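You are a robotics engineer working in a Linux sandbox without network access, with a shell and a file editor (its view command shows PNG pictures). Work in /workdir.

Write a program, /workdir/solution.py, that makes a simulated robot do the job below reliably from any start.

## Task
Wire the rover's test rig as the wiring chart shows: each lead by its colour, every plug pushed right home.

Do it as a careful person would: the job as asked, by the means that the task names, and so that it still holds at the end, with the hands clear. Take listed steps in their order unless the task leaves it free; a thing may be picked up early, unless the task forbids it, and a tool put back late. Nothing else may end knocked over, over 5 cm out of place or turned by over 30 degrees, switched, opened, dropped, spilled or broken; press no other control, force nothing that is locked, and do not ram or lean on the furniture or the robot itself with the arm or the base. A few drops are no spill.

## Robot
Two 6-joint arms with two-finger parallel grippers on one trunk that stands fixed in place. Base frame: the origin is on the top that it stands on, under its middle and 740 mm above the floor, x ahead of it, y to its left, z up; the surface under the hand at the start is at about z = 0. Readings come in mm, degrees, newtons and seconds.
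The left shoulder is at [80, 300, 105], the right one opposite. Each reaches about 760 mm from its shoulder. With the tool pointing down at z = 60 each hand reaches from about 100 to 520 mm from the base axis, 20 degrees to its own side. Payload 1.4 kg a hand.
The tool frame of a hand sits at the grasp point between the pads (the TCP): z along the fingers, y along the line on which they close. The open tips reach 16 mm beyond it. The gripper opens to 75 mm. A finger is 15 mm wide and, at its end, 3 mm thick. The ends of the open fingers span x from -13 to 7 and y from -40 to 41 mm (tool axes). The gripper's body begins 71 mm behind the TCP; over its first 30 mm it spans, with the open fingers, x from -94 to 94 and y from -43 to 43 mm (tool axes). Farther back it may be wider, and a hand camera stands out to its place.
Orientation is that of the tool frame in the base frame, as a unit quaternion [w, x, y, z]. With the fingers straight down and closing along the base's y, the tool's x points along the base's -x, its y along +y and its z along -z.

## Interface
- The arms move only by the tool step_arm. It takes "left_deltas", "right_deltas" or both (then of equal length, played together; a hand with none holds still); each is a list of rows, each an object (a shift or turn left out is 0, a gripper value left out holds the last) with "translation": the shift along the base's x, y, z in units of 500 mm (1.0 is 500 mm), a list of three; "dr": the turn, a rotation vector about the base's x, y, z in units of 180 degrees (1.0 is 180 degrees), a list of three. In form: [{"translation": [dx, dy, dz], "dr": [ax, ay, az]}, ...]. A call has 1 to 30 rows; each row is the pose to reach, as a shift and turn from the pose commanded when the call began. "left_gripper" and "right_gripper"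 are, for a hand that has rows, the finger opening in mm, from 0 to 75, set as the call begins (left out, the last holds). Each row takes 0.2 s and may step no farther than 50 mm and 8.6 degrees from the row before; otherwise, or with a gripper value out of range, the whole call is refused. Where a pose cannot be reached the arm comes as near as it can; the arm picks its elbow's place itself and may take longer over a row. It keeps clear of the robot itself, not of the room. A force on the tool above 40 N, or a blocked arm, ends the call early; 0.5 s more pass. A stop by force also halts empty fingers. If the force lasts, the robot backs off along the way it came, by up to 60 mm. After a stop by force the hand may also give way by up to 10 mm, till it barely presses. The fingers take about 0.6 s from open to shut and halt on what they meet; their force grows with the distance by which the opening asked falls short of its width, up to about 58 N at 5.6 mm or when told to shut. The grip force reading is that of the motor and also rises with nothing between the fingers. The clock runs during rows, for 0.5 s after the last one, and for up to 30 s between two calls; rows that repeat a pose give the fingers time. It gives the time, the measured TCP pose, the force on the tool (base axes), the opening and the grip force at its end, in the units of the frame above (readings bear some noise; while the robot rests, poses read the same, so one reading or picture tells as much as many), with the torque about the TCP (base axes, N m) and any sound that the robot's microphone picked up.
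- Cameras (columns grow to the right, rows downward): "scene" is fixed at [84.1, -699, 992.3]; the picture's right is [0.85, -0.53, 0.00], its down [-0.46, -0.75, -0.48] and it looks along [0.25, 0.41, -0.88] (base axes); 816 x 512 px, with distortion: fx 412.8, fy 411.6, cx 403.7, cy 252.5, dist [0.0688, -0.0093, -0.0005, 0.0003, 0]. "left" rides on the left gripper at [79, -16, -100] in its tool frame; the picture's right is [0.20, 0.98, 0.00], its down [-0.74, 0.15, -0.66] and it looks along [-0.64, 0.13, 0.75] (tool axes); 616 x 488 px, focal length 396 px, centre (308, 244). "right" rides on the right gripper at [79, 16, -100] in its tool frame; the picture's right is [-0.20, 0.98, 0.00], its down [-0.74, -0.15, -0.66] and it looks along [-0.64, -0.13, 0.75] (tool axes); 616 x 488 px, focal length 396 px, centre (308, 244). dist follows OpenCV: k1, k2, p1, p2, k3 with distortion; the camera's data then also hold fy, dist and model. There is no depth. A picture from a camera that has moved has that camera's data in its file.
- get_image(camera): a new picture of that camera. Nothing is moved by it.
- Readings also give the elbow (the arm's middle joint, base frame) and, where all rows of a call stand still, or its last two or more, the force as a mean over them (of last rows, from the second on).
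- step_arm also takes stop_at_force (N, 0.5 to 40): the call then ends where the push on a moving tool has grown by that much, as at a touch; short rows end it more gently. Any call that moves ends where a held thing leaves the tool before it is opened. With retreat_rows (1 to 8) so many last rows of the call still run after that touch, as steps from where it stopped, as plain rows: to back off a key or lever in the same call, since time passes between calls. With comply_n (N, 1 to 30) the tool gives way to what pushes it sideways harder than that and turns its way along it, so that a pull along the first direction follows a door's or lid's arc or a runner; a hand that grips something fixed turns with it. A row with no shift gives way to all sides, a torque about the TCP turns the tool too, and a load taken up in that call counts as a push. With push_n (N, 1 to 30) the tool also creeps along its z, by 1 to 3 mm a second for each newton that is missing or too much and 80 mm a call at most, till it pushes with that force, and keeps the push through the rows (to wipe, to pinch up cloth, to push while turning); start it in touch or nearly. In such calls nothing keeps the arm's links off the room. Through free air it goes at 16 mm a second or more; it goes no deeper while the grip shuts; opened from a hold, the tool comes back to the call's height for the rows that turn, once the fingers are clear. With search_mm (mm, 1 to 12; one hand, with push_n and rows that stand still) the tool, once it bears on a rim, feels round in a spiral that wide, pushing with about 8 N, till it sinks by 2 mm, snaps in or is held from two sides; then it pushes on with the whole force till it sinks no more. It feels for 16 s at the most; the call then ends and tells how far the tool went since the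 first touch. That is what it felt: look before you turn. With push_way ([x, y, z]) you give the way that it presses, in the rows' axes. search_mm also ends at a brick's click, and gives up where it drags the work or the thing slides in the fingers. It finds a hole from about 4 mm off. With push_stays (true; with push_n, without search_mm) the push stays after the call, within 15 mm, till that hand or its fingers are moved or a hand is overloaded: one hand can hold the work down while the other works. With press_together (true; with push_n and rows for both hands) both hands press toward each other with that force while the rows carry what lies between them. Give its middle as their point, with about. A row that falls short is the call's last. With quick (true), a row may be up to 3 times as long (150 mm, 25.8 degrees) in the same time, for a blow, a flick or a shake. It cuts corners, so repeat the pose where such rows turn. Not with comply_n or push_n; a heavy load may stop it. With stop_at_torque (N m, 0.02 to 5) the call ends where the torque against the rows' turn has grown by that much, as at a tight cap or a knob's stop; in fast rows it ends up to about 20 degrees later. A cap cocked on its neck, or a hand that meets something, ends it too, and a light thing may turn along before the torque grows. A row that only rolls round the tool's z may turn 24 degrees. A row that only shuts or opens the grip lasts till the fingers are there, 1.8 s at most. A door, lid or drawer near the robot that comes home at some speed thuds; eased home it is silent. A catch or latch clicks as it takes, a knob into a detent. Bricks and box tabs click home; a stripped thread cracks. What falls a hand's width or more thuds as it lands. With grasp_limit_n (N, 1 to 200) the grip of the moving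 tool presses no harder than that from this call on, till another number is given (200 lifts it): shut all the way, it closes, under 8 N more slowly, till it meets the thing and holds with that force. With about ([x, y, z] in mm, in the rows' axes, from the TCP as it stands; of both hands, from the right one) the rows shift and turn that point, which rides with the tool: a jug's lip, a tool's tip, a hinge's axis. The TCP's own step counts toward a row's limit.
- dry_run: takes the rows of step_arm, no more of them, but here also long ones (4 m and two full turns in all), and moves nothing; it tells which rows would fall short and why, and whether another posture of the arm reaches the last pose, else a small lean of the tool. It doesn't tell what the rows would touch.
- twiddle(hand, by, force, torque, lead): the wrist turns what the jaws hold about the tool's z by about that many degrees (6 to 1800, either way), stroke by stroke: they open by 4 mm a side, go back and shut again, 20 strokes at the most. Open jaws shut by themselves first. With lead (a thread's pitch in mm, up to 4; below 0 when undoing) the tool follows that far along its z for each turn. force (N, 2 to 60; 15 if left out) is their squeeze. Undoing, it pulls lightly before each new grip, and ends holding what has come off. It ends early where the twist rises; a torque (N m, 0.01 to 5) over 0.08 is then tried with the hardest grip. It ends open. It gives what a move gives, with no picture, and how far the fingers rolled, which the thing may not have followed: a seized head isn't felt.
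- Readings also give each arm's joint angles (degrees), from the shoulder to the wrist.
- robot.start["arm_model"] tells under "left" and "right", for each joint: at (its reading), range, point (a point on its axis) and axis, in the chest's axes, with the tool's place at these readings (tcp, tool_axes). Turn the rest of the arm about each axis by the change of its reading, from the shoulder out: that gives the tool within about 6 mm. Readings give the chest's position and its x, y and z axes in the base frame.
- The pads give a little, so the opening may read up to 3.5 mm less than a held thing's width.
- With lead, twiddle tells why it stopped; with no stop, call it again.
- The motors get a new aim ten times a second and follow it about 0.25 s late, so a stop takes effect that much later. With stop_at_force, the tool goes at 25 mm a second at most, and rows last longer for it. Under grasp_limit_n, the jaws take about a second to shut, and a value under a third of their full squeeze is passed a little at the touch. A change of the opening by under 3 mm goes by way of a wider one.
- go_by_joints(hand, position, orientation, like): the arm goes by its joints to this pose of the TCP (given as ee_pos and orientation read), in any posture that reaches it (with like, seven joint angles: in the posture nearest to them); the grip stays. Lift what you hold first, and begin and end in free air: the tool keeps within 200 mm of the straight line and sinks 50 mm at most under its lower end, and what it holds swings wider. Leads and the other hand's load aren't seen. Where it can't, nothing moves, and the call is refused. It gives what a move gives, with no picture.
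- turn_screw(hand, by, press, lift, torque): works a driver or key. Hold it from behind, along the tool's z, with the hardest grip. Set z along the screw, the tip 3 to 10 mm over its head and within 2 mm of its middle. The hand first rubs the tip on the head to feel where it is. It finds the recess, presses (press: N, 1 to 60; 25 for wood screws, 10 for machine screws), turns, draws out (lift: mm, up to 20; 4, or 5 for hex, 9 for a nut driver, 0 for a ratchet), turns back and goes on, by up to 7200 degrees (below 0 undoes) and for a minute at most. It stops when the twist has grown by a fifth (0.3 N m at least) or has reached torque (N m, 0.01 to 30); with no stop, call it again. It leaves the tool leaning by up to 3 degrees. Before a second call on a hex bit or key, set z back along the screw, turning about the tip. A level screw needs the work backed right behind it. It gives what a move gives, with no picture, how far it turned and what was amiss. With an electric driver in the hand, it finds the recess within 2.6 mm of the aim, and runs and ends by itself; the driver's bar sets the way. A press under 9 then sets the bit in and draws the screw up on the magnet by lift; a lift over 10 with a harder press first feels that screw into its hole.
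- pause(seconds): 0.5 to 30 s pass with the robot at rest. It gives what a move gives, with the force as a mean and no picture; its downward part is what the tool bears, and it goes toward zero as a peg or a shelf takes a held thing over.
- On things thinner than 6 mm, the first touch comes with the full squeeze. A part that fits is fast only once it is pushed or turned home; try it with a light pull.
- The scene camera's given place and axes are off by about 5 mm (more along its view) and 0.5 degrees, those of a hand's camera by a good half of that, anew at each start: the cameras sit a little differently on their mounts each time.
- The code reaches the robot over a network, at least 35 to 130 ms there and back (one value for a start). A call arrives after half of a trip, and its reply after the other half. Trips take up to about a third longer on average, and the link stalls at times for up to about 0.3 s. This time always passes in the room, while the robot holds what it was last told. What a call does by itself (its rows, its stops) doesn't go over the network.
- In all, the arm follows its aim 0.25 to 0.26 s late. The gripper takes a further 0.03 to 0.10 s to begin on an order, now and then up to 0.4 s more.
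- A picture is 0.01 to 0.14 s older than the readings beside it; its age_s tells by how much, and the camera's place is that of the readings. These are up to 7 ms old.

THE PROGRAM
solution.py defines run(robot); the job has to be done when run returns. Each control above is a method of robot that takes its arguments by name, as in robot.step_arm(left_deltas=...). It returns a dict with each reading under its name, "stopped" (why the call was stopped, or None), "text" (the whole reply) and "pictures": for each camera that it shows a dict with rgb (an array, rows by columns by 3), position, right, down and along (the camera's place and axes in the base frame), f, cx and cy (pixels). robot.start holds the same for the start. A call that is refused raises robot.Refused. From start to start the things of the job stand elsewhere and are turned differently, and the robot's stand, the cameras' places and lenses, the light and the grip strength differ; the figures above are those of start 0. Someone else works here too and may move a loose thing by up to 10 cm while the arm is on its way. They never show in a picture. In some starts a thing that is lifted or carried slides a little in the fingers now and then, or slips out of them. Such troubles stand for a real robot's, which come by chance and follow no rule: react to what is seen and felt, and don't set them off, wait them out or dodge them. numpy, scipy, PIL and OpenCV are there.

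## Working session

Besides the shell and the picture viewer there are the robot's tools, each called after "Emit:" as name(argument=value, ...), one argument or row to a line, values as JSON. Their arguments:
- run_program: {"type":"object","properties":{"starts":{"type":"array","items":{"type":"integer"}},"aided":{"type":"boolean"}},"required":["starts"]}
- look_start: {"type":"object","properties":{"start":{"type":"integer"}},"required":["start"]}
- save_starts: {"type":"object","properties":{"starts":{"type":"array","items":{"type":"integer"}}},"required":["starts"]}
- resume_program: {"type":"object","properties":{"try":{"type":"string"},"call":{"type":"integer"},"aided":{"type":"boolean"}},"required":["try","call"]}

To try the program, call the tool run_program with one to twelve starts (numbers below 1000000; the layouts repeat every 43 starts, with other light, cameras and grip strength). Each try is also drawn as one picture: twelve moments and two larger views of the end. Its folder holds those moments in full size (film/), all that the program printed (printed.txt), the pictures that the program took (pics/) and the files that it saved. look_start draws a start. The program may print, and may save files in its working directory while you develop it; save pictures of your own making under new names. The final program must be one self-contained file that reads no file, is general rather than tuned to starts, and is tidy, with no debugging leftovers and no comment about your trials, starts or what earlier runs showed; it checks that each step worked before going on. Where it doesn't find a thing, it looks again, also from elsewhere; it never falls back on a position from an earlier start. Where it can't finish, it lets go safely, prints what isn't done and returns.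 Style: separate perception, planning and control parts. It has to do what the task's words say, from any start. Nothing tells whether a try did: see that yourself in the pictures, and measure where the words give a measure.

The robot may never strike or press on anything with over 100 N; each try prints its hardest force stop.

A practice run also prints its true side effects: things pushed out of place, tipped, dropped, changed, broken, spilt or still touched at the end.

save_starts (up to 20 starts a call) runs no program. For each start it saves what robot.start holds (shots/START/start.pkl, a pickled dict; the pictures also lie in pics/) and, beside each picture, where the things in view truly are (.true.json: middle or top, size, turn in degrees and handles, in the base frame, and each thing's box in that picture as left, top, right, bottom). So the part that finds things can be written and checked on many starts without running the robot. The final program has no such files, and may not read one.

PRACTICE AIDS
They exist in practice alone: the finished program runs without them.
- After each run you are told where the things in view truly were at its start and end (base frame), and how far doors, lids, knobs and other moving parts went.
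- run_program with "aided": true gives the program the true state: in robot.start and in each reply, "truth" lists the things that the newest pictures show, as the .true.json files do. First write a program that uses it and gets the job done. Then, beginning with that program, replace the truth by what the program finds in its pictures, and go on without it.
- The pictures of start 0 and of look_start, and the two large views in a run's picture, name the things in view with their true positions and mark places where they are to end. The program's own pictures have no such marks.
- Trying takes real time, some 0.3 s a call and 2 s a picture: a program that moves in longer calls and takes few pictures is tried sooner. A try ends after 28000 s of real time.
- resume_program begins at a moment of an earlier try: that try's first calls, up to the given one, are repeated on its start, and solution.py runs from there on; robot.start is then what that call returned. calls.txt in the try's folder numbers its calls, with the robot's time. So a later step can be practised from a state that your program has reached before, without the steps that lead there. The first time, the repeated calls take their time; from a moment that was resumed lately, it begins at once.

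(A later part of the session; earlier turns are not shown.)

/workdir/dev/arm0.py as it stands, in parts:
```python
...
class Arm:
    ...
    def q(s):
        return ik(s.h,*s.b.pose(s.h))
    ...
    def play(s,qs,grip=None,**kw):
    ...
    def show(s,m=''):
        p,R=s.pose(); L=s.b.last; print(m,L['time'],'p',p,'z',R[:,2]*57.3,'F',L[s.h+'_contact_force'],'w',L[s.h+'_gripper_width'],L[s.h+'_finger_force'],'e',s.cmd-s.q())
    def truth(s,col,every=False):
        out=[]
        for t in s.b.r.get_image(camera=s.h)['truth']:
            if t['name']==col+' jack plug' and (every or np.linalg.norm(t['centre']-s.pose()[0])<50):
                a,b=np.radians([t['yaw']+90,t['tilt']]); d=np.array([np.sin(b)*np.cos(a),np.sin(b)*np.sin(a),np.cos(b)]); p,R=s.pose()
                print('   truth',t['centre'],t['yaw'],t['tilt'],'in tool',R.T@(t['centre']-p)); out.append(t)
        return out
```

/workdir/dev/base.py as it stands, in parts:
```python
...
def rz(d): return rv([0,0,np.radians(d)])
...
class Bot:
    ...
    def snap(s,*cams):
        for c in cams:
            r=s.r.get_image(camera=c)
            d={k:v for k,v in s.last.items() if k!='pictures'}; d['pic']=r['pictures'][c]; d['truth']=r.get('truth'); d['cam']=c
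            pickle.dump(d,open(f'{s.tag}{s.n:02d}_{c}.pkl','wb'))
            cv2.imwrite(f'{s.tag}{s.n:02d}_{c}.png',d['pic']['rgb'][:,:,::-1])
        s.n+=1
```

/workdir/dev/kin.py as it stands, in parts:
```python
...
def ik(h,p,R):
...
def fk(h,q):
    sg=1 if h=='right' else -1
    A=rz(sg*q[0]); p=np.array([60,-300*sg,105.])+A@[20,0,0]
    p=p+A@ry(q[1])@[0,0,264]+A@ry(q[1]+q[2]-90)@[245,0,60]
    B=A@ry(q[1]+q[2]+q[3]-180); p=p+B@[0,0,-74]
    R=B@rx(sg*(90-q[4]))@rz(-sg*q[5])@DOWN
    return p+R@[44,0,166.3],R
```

View /workdir/v/m.png

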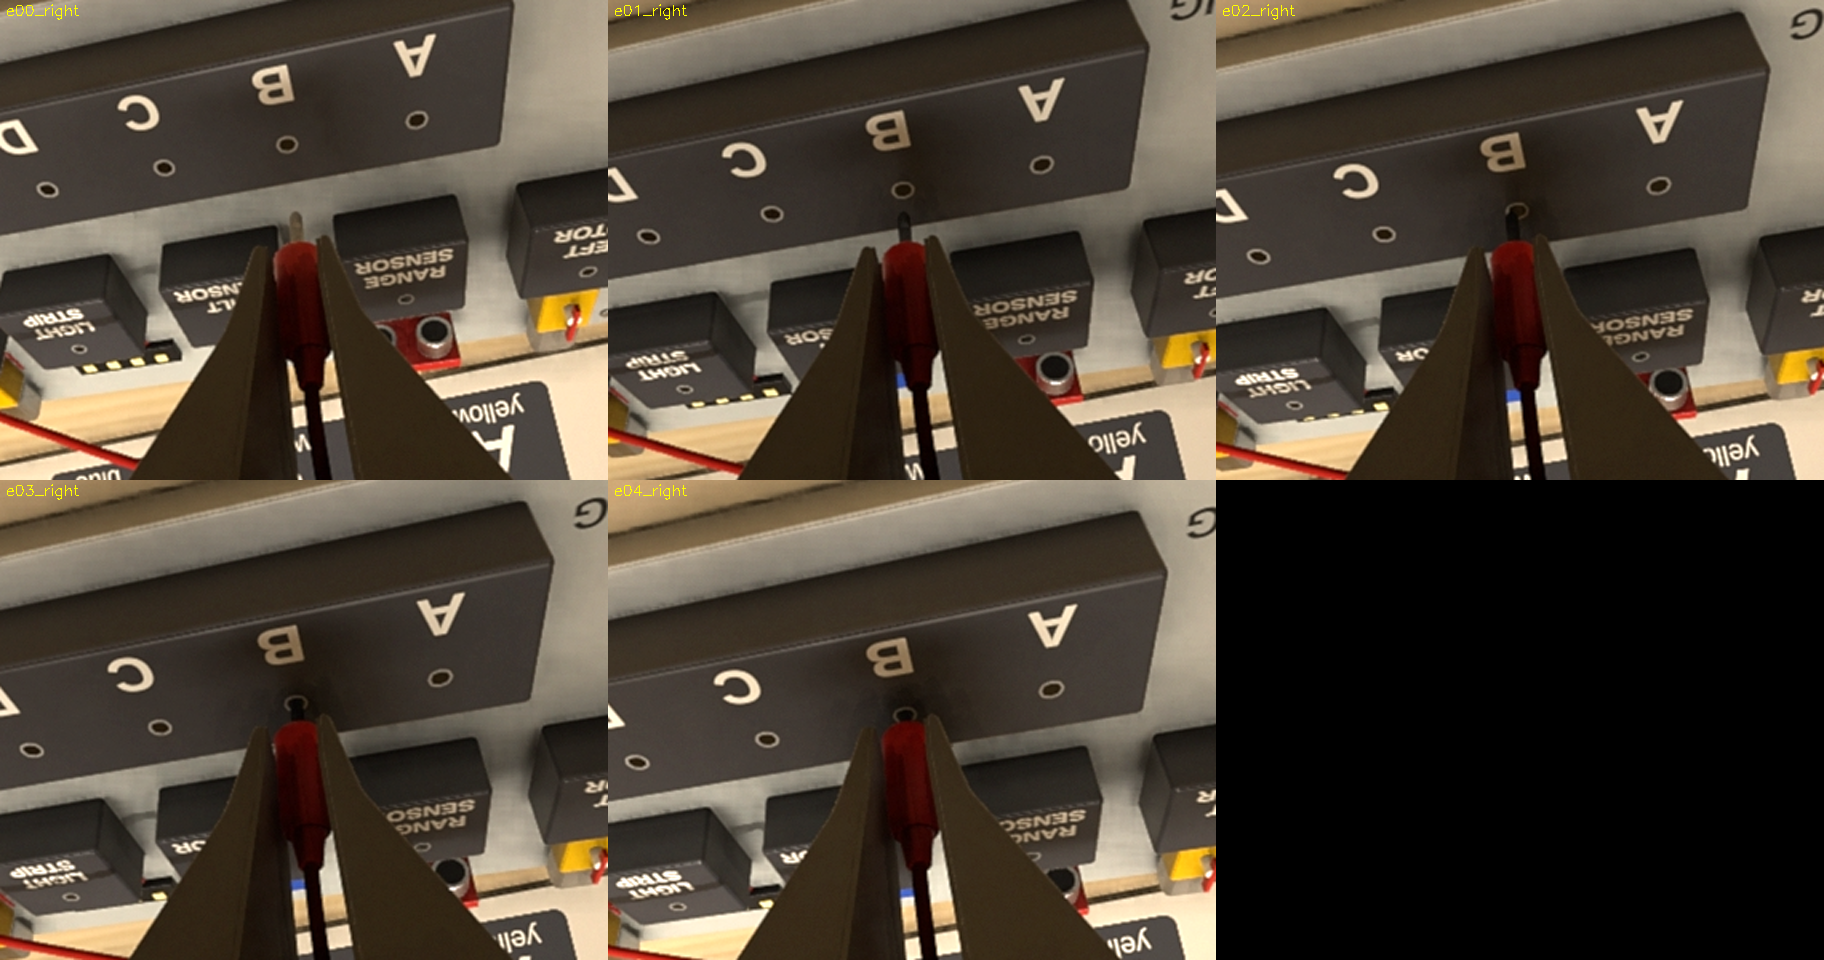

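```bash
cd /workdir && ls && ls dev runs && cat dev/base.py dev/kin.py dev/arm0.py dev/e8.py
```

```text
dev
lay.py
m.py
mont.py
pics
runs
shots
solution.py
start0
v
z.py
dev:
arm0.py
base.py
cal1.pkl
cal1.py
cal2.py
e1.py
e2.py
e3.py
e4.py
e5.py
e6.py
e7.py
e8.py
kin.py
pl.py
rect.py
side.py

runs:
004_start12
005_start12
006_start12
007_start12
008_start12
008_start22
008_start31
009_start12
010_start12
011_start12
012_start12
import numpy as np, cv2, pickle, time
from scipy.spatial.transform import Rotation as Rot
def unit(v):
    v=np.asarray(v,float); return v/np.linalg.norm(v)
def qmat(q): return Rot.from_quat([q[1],q[2],q[3],q[0]]).as_matrix()
def rv(v): return Rot.from_rotvec(v).as_matrix()
def rz(d): return rv([0,0,np.radians(d)])
def ry(d): return rv([0,np.radians(d),0])
def rx(d): return rv([np.radians(d),0,0])
DOWN=np.diag([-1.,1,-1])
def tool(yaw,tilt=0):
    "tilt>0: fingers point ahead (camera under)"
    return rz(yaw)@ry(-tilt)@DOWN
class Bot:
    def __init__(s,robot,tag='e'):
        s.r=robot; s.last=robot.start; s.n=0; s.tag=tag
    def pose(s,h): return np.array(s.last[h+'_ee_pos']),qmat(s.last[h+'_orientation'])
    def show(s,h,msg=''):
        L=s.last
        print(msg,'t',L['time'],h,L[h+'_ee_pos'],L[h+'_orientation'],'F',L[h+'_contact_force'],'T',L[h+'_ft_torque'],'w',L[h+'_gripper_width'],L[h+'_finger_force'],'q',L[h+'_joint angles'],'stop',L['stopped'],[ (k,L[k]) for k in L if 'sound' in k])
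    def delta(s,h,dp,dr=(0,0,0),grip=None,step=35,dstep=7,hold=0,**kw):
        dp=np.array(dp,float);dr=np.array(dr,float)
        n=max(1,int(np.ceil(max(np.linalg.norm(dp)/step,np.degrees(np.linalg.norm(dr))/dstep))))
        k=int(np.ceil(n/(30-hold))); m=int(np.ceil(n/k))
        for j in range(k):
            rows=[dict(translation=list(dp/k*(i+1)/m/500),dr=list(dr/k*(i+1)/m/np.pi)) for i in range(m)]
            rows+=[rows[-1]]*hold
            a={h+'_deltas':rows}
            if grip is not None: a[h+'_gripper']=grip
            s.last=s.r.step_arm(**a,**kw)
            if s.last['stopped']: break
        return s.last
    def go(s,h,p,R,fix=1,**kw):
        for i in range(fix+1):
            p0,R0=s.pose(h)
            s.delta(h,np.array(p)-p0,Rot.from_matrix(R@R0.T).as_rotvec(),**kw)
            if s.last['stopped']: break
        s.show(h,'go')
    def snap(s,*cams):
        for c in cams:
            r=s.r.get_image(camera=c)
            d={k:v for k,v in s.last.items() if k!='pictures'}; d['pic']=r['pictures'][c]; d['truth']=r.get('truth'); d['cam']=c
            pickle.dump(d,open(f'{s.tag}{s.n:02d}_{c}.pkl','wb'))
            cv2.imwrite(f'{s.tag}{s.n:02d}_{c}.png',d['pic']['rgb'][:,:,::-1])
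        s.n+=1
LO=np.array([-148,-88,2,-88,2,-118.]);HI=np.array([173,118,175,88,178,118.])
def ik(h,p,R):
    sg=1 if h=='right' else -1
    W=np.asarray(p,float)-44*R[:,0]-166.3*R[:,2]-[60,-300*sg,0]
    az=np.degrees(np.arctan2(W[1],W[0])); R1=rz(-az)@R; z=R1[:,2]
    b=np.degrees(np.arcsin(z[1])); ph=np.degrees(np.arctan2(-z[0],-z[2]))
    M=rx(-b)@ry(-ph)@R1@DOWN; c=np.degrees(np.arctan2(M[1,0],M[0,0]))
    dx=np.hypot(W[0],W[1])+74*np.sin(np.radians(ph))-20; dz=W[2]+74*np.cos(np.radians(ph))-105
    D=np.hypot(dx,dz); L1,L2=264,252.24; th=np.degrees(np.arctan2(dx,dz))
    if D>L1+L2: return None
    q2=th-np.degrees(np.arccos((L1*L1+D*D-L2*L2)/(2*L1*D))); tf=th+np.degrees(np.arccos((L2*L2+D*D-L1*L1)/(2*L2*D)))
    q3=tf-76.24+90-q2
    return np.array([sg*az,q2,q3,ph-q2-q3+180,90-sg*b,-sg*c])
def fk(h,q):
    sg=1 if h=='right' else -1
    A=rz(sg*q[0]); p=np.array([60,-300*sg,105.])+A@[20,0,0]
    p=p+A@ry(q[1])@[0,0,264]+A@ry(q[1]+q[2]-90)@[245,0,60]
    B=A@ry(q[1]+q[2]+q[3]-180); p=p+B@[0,0,-74]
    R=B@rx(sg*(90-q[4]))@rz(-sg*q[5])@DOWN
    return p+R@[44,0,166.3],R
np.set_printoptions(precision=1,suppress=True,linewidth=200)
def mq(R):
    x,y,z,w=Rot.from_matrix(R).as_quat(); return [w,x,y,z]
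def rvec(R): return Rot.from_matrix(R).as_rotvec()
PLAY=np.array([.4,1.15,1.0,.65,.6,.7])
class Arm:
    def __init__(s,b,h,off=np.zeros(6)):
        s.b=b;s.h=h;s.off=np.array(off,float);s.cmd=None
    def q(s):
        return ik(s.h,*s.b.pose(s.h))
    def pose(s): return fk(s.h,s.q()+s.off)
    def sync(s):
        p,R=s.b.pose(s.h); s.b.last=s.b.r.go_by_joints(hand=s.h,position=list(p),orientation=mq(R)); s.cmd=ik(s.h,p,R)
    def play(s,qs,grip=None,**kw):
        qs=list(qs); out=[]; a=s.cmd
        for q in qs:
            (p0,R0),(p1,R1)=fk(s.h,a),fk(s.h,q)
            n=int(max(np.linalg.norm(p1-p0)/40,np.degrees(np.linalg.norm(rvec(R1@R0.T)))/7.5))+1
            out+=[a+(q-a)*(i+1)/n for i in range(n)]; a=q
        while out:
            c,out=out[:30],out[30:]; p0,R0=fk(s.h,s.cmd)
            rows=[dict(translation=list((p-p0)/500),dr=list(rvec(R@R0.T)/np.pi)) for p,R in (fk(s.h,q) for q in c)]
            a={s.h+'_deltas':rows}
            if grip is not None: a[s.h+'_gripper']=grip
            s.b.last=s.b.r.step_arm(**a,**kw); s.cmd=c[-1]
            if s.b.last['stopped'] or 'reach' in s.b.last['text']: print('!!',s.b.last['stopped'],[l for l in s.b.last['text'].split('\n') if 'reach' in l])
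            for l in s.b.last['text'].split('\n'):
                if 'sound' in l or 'click' in l: print('   ',l)
    def track(s,poses,**kw):
        q=s.q(); lead=np.clip(s.cmd-q,-PLAY,PLAY); rows=[]
        for p,R in poses:
            t=ik(s.h,p,R)-s.off; d=t-q; m=np.abs(d)>.08
            lead=np.where(m,np.sign(d)*PLAY,lead); q=np.where(m,t,q); rows.append(t+lead)
        s.play(rows,**kw)
    def line(s,p,R,step=25,dstep=6,about=(0,0,0),**kw):
        p0,R0=s.pose(); p=np.array(p,float); w=rvec(R@R0.T); p0=p0+R0@about
        n=int(max(np.linalg.norm(p-p0)/step,np.degrees(np.linalg.norm(w))/dstep))+1
        s.track([(p0+(p-p0)*k-rv(w*k)@R0@about,rv(w*k)@R0) for k in np.arange(1,n+1)/n],**kw)
    def settle(s,p,R,tol=.7,n=4,about=(0,0,0)):
        p=np.array(p,float)-R@about; t=ik(s.h,p,R)-s.off
        for i in range(n):
            if np.linalg.norm(s.pose()[0]-p)<tol: break
            q=s.q(); e=t-q; lead=s.cmd-q
            loaded=lead*np.sign(e)>.6*PLAY
            new=np.where(np.abs(e)<.08,s.cmd,np.where(loaded,s.cmd+e,t+np.sign(e)*PLAY*.9))
            s.play([new])
        print('   settle',i,s.pose()[0]-p)
    def go(s,p,R,about=(0,0,0),**kw):
        s.line(p,R,about=about,**kw); s.settle(p,R,about=about)
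    def grip(s,w,**kw): s.play([s.cmd]*3,grip=w,**kw)
    def show(s,m=''):
        p,R=s.pose(); L=s.b.last; print(m,L['time'],'p',p,'z',R[:,2]*57.3,'F',L[s.h+'_contact_force'],'w',L[s.h+'_gripper_width'],L[s.h+'_finger_force'],'e',s.cmd-s.q())
    def truth(s,col,every=False):
        out=[]
        for t in s.b.r.get_image(camera=s.h)['truth']:
            if t['name']==col+' jack plug' and (every or np.linalg.norm(t['centre']-s.pose()[0])<50):
                a,b=np.radians([t['yaw']+90,t['tilt']]); d=np.array([np.sin(b)*np.cos(a),np.sin(b)*np.sin(a),np.cos(b)]); p,R=s.pose()
                print('   truth',t['centre'],t['yaw'],t['tilt'],'in tool',R.T@(t['centre']-p)); out.append(t)
        return out
def run(robot):
    b=Bot(robot); A=Arm(b,'right',[1,.15,-1.33,1.78,.54,-2.9]); A.sync()
    C=np.array([279,-187.5,0]); Rr=rz(-96)
    def at(u,v,z): return C+Rr@[u,v,z]
    al=np.radians(14); tip=np.array([-7,0,18.])+25*np.array([np.sin(al),0,np.cos(al)])
    A.grip(0,grasp_limit_n=200); A.show('firm');A.truth('red')
    A.line(at(175,0,100),tool(-96,0),about=tip)
    A.line(at(60,-40,100),tool(-6,14),about=tip)
    A.go(at(-36,0,70),tool(-6,14),about=tip); A.truth('red'); b.snap('right','scene')
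    A.go(at(-36,0,50),tool(-6,14),about=tip); A.truth('red'); b.snap('right')
    for z in (46,43,40,37,34,31):
        A.line(at(-36,0,z),tool(-6,14),about=tip); A.show(f'z {z}'); A.truth('red')
        if z in (43,37,31): b.snap('right')
```

```bash
cd /workdir && cat runs/012_start12/calls.txt | tail -8; cat runs/012_start12/printed.txt | tail -30; ls runs/012_start12 runs/012_start12/pics | head -60; cat m.py z.py mont.py
```

```text
111 85.6 s step_arm
112 85.7 s get_image
113 85.9 s get_image
114 86.8 s step_arm
115 87.0 s get_image
116 87.8 s step_arm
117 88.0 s get_image
118 88.1 s get_image
firm 65.6 p [ 260.7 -361.4   77.4] z [  0.2  -0.3 -57.3] F [-0.3, -0.6, -0.4] w 10.9 57.2 e [ 0.  -0.   0.  -0.1  0.  -0.2]
   truth [259.0, -370.0, 58.0] -178.0 16 in tool [-8.7 -0.9 19.5]
   settle 3 [-0.7 -0.7 -2.5]
   truth [284.0, -152.0, 92.0] -88.0 2 in tool [-8.9  0.7 18.9]
   settle 3 [-0.9 -0.6 -1. ]
   truth [284.0, -153.0, 73.0] -88.0 2 in tool [-9.  -0.4 19.5]
z 46 82.3 p [ 268.5 -152.4   84.9] z [ 13.   -2.  -55.8] F [0.3, -0.9, 3.0] w 10.9 56.9 e [ 0.3  0.8  0.8 -1.3 -0.5  0.6]
   truth [283.0, -155.0, 69.0] -88.0 2 in tool [-10.7  -0.8  18.8]
z 43 83.3 p [ 269.4 -151.9   82.9] z [ 13.3  -1.8 -55.7] F [5.5, 3.3, 2.5] w 10.9 56.6 e [ 0.2 -1.2  0.8 -1.1 -0.6  0.5]
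   truth [283.0, -154.0, 67.0] -88.0 2 in tool [-9.6 -0.5 18.7]
z 40 84.6 p [ 270.2 -151.4   79.7] z [ 13.4  -1.7 -55.7] F [-0.2, 0.2, 3.9] w 10.9 56.5 e [ 0.2  1.1  0.9 -0.9 -0.6 -0.7]
   truth [284.0, -153.0, 63.0] -88.0 2 in tool [-9.5 -0.  19.5]
z 37 85.6 p [ 270.7 -150.9   77.4] z [ 13.5  -1.5 -55.7] F [0.0, 0.0, 5.1] w 10.9 56.9 e [ 0.2  1.   1.  -0.9 -0.4 -0.5]
   truth [284.0, -153.0, 62.0] -88.0 2 in tool [-9.5 -0.7 18.1]
z 34 86.8 p [ 270.6 -150.9   76.7] z [ 13.6  -1.6 -55.7] F [-0.3, 0.5, 5.8] w 10.9 57.6 e [ 0.2  1.   1.4 -1.4  0.6  0.8]
   truth [284.0, -153.0, 61.0] -88.0 2 in tool [-9.4 -0.7 18.4]
z 31 87.8 p [ 271.3 -152.2   73.4] z [ 13.7  -1.6 -55.6] F [-0.3, 0.2, 6.8] w 10.9 57.2 e [-0.2  1.3  1.2 -1.2  0.6  0.7]
   truth [284.0, -153.0, 58.0] -88.0 2 in tool [-8.7  0.6 18. ]
runs/012_start12:
calls.txt
e00_right.pkl
e00_right.png
e00_scene.pkl
e00_scene.png
e01_right.pkl
e01_right.png
e02_right.pkl
e02_right.png
e03_right.pkl
e03_right.png
e04_right.pkl
e04_right.png
film
film.png
pics
printed.txt
solution.py

runs/012_start12/pics:
097_right.json
097_right.png
101_right.json
101_right.png
111_right.json
111_right.png
112_right.json
112_right.png
113_scene.json
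113_scene.png
119_right.json
119_right.png
120_right.json
120_right.png
123_right.json
123_right.png
125_right.json
125_right.png
126_right.json
126_right.png
128_right.json
128_right.png
130_right.json
130_right.png
131_right.json
131_right.png
133_right.json
133_right.png
136_right.json
136_right.png
137_right.json
137_right.png
import sys,glob,cv2
from mont import mont
# usage: m.py cols scale files...
cols=int(sys.argv[1]);k=float(sys.argv[2]);ims=[]
for f in sys.argv[3:]:
    i=cv2.imread(f); i=cv2.resize(i,None,fx=k,fy=k,interpolation=cv2.INTER_AREA if k<1 else cv2.INTER_CUBIC)
    cv2.putText(i,f.split('/')[-1][:-4],(5,15),0,0.5,(0,255,255),1); ims.append(i)
mont(ims,cols,'v/m.png')
import sys,cv2
from mont import mont
# z.py cols scale x y w h gain files
cols=int(sys.argv[1]);k=float(sys.argv[2]);x,y,w,h=map(int,sys.argv[3:7]);g=float(sys.argv[7]);ims=[]
for f in sys.argv[8:]:
    i=cv2.convertScaleAbs(cv2.imread(f)[y:y+h,x:x+w],alpha=g); i=cv2.resize(i,None,fx=k,fy=k,interpolation=cv2.INTER_CUBIC)
    cv2.putText(i,f.split('/')[-1][:-4],(5,15),0,0.5,(0,255,255),1); ims.append(i)
mont(ims,cols,'v/m.png')
import sys,cv2,numpy as np
def mont(ims,cols,out):
    h=max(i.shape[0] for i in ims);w=max(i.shape[1] for i in ims)
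    rows=(len(ims)+cols-1)//cols
    M=np.zeros((rows*h,cols*w,3),np.uint8)
    for k,i in enumerate(ims):
        M[k//cols*h:k//cols*h+i.shape[0],k%cols*w:k%cols*w+i.shape[1]]=i
    cv2.imwrite(out,M)
```

View /workdir/start0/pics/000_scene.png

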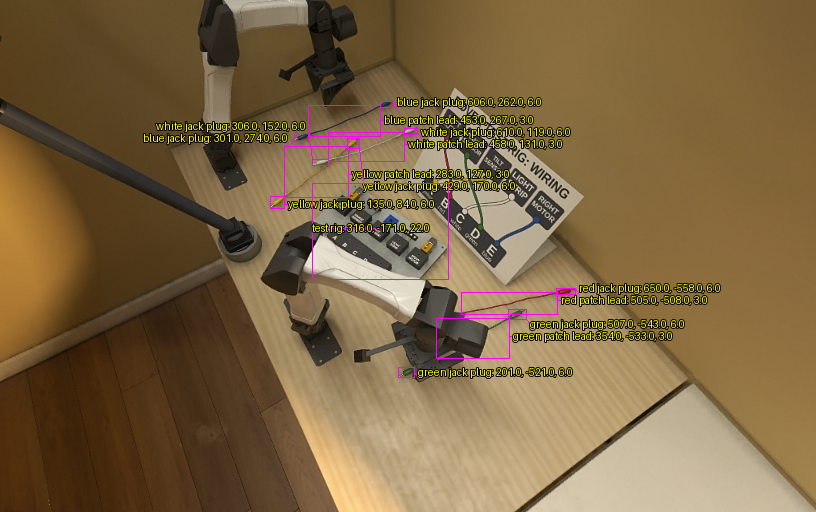

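View /workdir/v/lay.png

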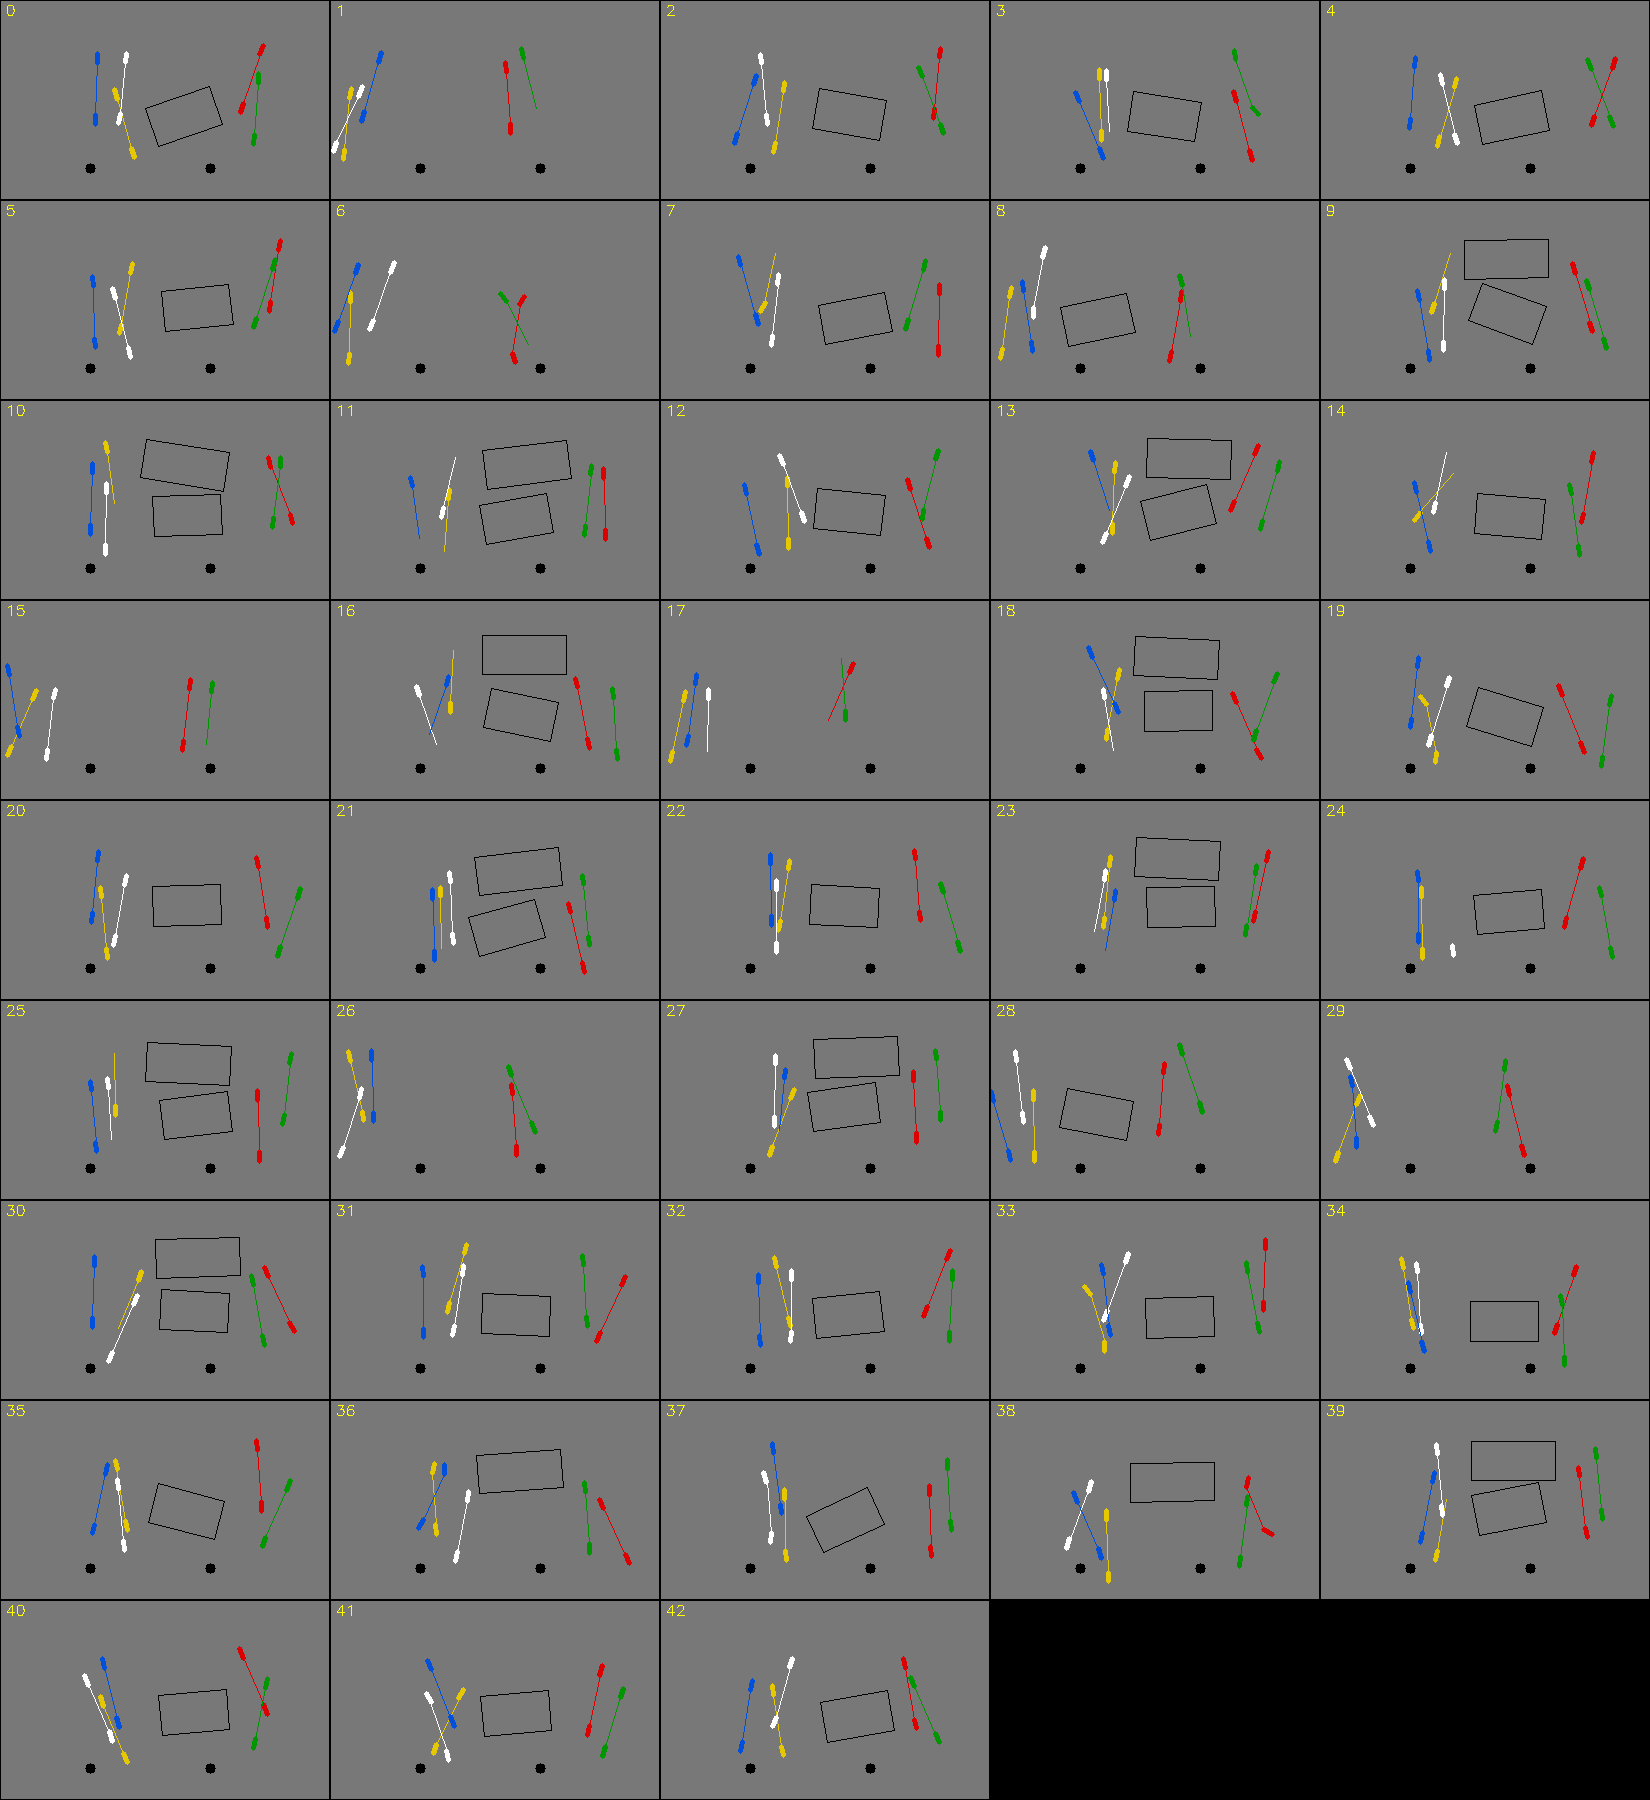

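View /workdir/runs/012_start12/e04_right.png

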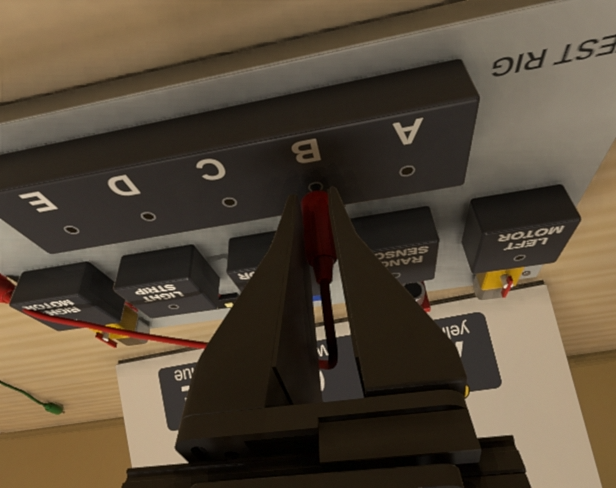

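```bash
cd /workdir && cat > dev/e9.py <<'E'
def run(robot):
    b=Bot(robot); A=Arm(b,'right',[1,.15,-1.33,1.78,.54,-2.9])
    C=np.array([279,-187.5,0]); Rr=rz(-96)
    def at(u,v,z): return C+Rr@[u,v,z]
    al=np.radians(14); tip=np.array([-7,0,18.])+25*np.array([np.sin(al),0,np.cos(al)])
    A.cmd=A.q()+np.array([-0.2,1.3,1.2,-1.2,0.6,0.7])
    p0,R0=fk('right',A.cmd)
    for k in range(1,13):
        A.play([ik('right',p0+[0,0,-3*k],R0)]); A.show(f'k {k}'); A.truth('red')
        if k in (1,4,8,12): print(b.last['text'])
        if k in (4,8,12): b.snap('right')
    b.snap('scene')
    for k in range(10,-6,-2):
        A.play([ik('right',p0+[0,0,-3*k],R0)]); A.show(f'k {k}'); A.truth('red')
    b.snap('right')
E
cat dev/base.py dev/kin.py dev/arm0.py dev/e9.py > solution.py
```

```text
(no output)
```

Emit:
resume_program(
  try="012_start12",
  call=118,
  aided=true,
)

```text
start 12: the program ran to its end; ended at 109 s after 45 calls; force stops 0; side effects: rig red lead a is still touched; rig red lead is still touched; picture: runs/013_start12/film.png
truly, at the start (base frame, mm): yellow patch lead middle [338.0, 108.0, 3.0]; yellow jack plug middle [184.0, 108.0, 6.0], turned -90.0 degrees; yellow jack plug middle [490.0, 112.0, 6.0], turned -88.0 degrees; red patch lead middle [331.0, -541.0, 3.0]; red jack plug middle [186.0, -589.0, 6.0], turned -72.0 degrees; red jack plug middle [477.0, -494.0, 6.0], turned -72.0 degrees; white patch lead middle [457.0, 88.0, 3.0]; white jack plug middle [314.0, 36.0, 6.0], turned -70.0 degrees; white jack plug middle [601.0, 142.0, 6.0], turned -70.0 degrees; green patch lead middle [478.0, -595.0, 3.0]; green jack plug middle [328.0, -564.0, 6.0], turned -96.0 degrees; green jack plug middle [625.0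, -636.0, 6.0], turned -106.0 degrees; blue patch lead middle [301.0, 290.0, 3.0]; blue jack plug middle [151.0, 260.0, 6.0], turned -78.0 degrees; blue jack plug middle [451.0, 322.0, 6.0], turned -78.0 degrees; test rig middle [339.0, -196.0, 22.0], turned -96.0 degrees
truly, at the end (base frame, mm): yellow patch lead middle [338.0, 108.0, 3.0]; yellow jack plug middle [184.0, 108.0, 6.0], turned -90.0 degrees; yellow jack plug middle [490.0, 112.0, 6.0], turned -88.0 degrees; red patch lead middle [327.0, -237.0, 70.0]; red jack plug middle [284.0, -153.0, 51.0], turned -89.0 degrees; red jack plug middle [322.0, -371.0, 19.0], turned 178.0 degrees; white patch lead middle [457.0, 88.0, 3.0]; white jack plug middle [314.0, 36.0, 6.0], turned -70.0 degrees; white jack plug middle [601.0, 142.0, 6.0], turned -70.0 degrees; green patch lead middle [478.0, -595.0, 3.0]; green jack plug middle [328.0, -564.0, 6.0], turned -96.0 degrees; green jack plug middle [625.0, -636.0, 6.0], turned -106.0 degrees; blue patch lead middle [301.0, 290.0, 3.0]; blue jack plug middle [151.0, 260.0, 6.0], turned -78.0 degrees; blue jack plug middle [451.0, 322.0, 6.0], turned -78.0 degrees; test rig middle [339.0, -195.0, 22.0], turned -96.0 degrees
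. ]
k 12 100.2 p [ 269.4 -152.9   61.9] z [ 13.9  -1.5 -55.6] F [-4.5, -1.1, 28.7] w 11.0 57.2 e [-0.3  4.5  4.1 -6.7  0.5  0.5]
   truth [284.0, -153.0, 51.0] -88.0 1 in tool [-11.5   1.5  14.1]
time: 100.2
left_ee_pos: [398.9, 293.4, 112.8]
left_orientation: [-0.003, -0.003, 1.0, -0.006]
left_contact_force: [-0.8, 0.7, 0.0]
left_ft_torque: [0.03, 0.01, 0.0]
left_gripper_width: 75.1
left_finger_force: 0.1
left_joint angles: [0.7, 25.2, 0.0, 76.5, 78.6, 89.3, 1.1]
left_elbow: [192.0, 299.7, 343.9]
right_ee_pos: [271.8, -152.7, 57.0]
right_orientation: [0.124, 0.089, 0.988, 0.003]
right_contact_force: [-4.5, -1.1, 28.7]
right_ft_torque: [-0.21, -0.13, -0.05]
right_gripper_width: 11.0
right_finger_force: 57.2
right_joint angles: [33.8, -4.7, 0.0, 123.8, 49.6, 98.7, 43.3]
right_elbow: [58.1, -299.0, 368.0]
right joints allow a turn about the tool's z of: [70.0, -170.0]
chest position: [-0.0, 0.0, 105.1]
chest axes: [[1.0, 0.0, 0.0003], [0.0, 1.0, -0.0001], [-0.0003, 0.0001, 1.0]]
k 10 101.5 p [ 270.4 -151.9   63. ] z [ 14.1  -1.5 -55.5] F [-4.8, -3.1, 24.1] w 11.0 57.4 e [-0.4  3.8  3.5 -5.3  0.4  0.3]
   truth [284.0, -153.0, 51.0] -88.0 1 in tool [-10.2   0.5  15. ]
k 8 102.5 p [ 270.6 -152.4   64.4] z [ 14.4  -1.3 -55.5] F [-6.8, -2.4, 20.0] w 11.0 57.5 e [-0.3  3.7  2.5 -3.8  0.4  0.5]
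   truth [284.0, -153.0, 51.0] -88.0 1 in tool [-9.6  0.8 16.3]
k 6 103.5 p [ 271.  -152.1   65.8] z [ 14.5  -1.2 -55.4] F [-7.1, -3.6, 15.7] w 11.0 57.5 e [-0.3  3.3  1.7 -2.5  0.5  0.5]
   truth [284.0, -153.0, 51.0] -88.0 1 in tool [-8.9  0.4 17.6]
k 4 104.5 p [ 271.1 -152.1   66.2] z [ 14.3  -1.3 -55.5] F [-6.4, -4.2, 11.8] w 11.0 57.6 e [-0.3  2.7  1.  -1.4  0.5  0.6]
   truth [284.0, -153.0, 51.0] -88.0 1 in tool [-8.8  0.4 17.9]
k 2 105.5 p [ 271.1 -152.1   66.6] z [ 14.1  -1.5 -55.5] F [-4.6, -3.5, 5.9] w 11.0 56.5 e [-0.3  2.1  0.3 -0.3  0.4  0.4]
   truth [284.0, -153.0, 51.0] -88.0 1 in tool [-8.7  0.5 18.3]
k 0 106.5 p [ 271.1 -152.    66.9] z [ 14.   -1.5 -55.5] F [-5.3, -2.9, 1.3] w 11.0 57.1 e [-0.3  1.6 -0.6  1.   0.5  0.5]
   truth [284.0, -153.0, 51.0] -88.0 2 in tool [-8.7  0.4 18.6]
k -2 107.5 p [ 270.9 -151.9   67.2] z [ 13.8  -1.7 -55.6] F [-5.5, -3.0, -3.4] w 11.0 57.0 e [-0.4  1.  -1.4  2.   0.4  0.5]
   truth [284.0, -153.0, 51.0] -88.0 2 in tool [-8.8  0.4 18.9]
k -4 108.5 p [ 270.7 -152.    67.5] z [ 13.4  -2.  -55.7] F [-4.0, -3.3, -6.7] w 11.0 57.1 e [-0.4  0.3 -2.   2.8  0.4  0.2]
   truth [284.0, -153.0, 51.0] -89.0 2 in tool [-9.   0.7 19.2]
```

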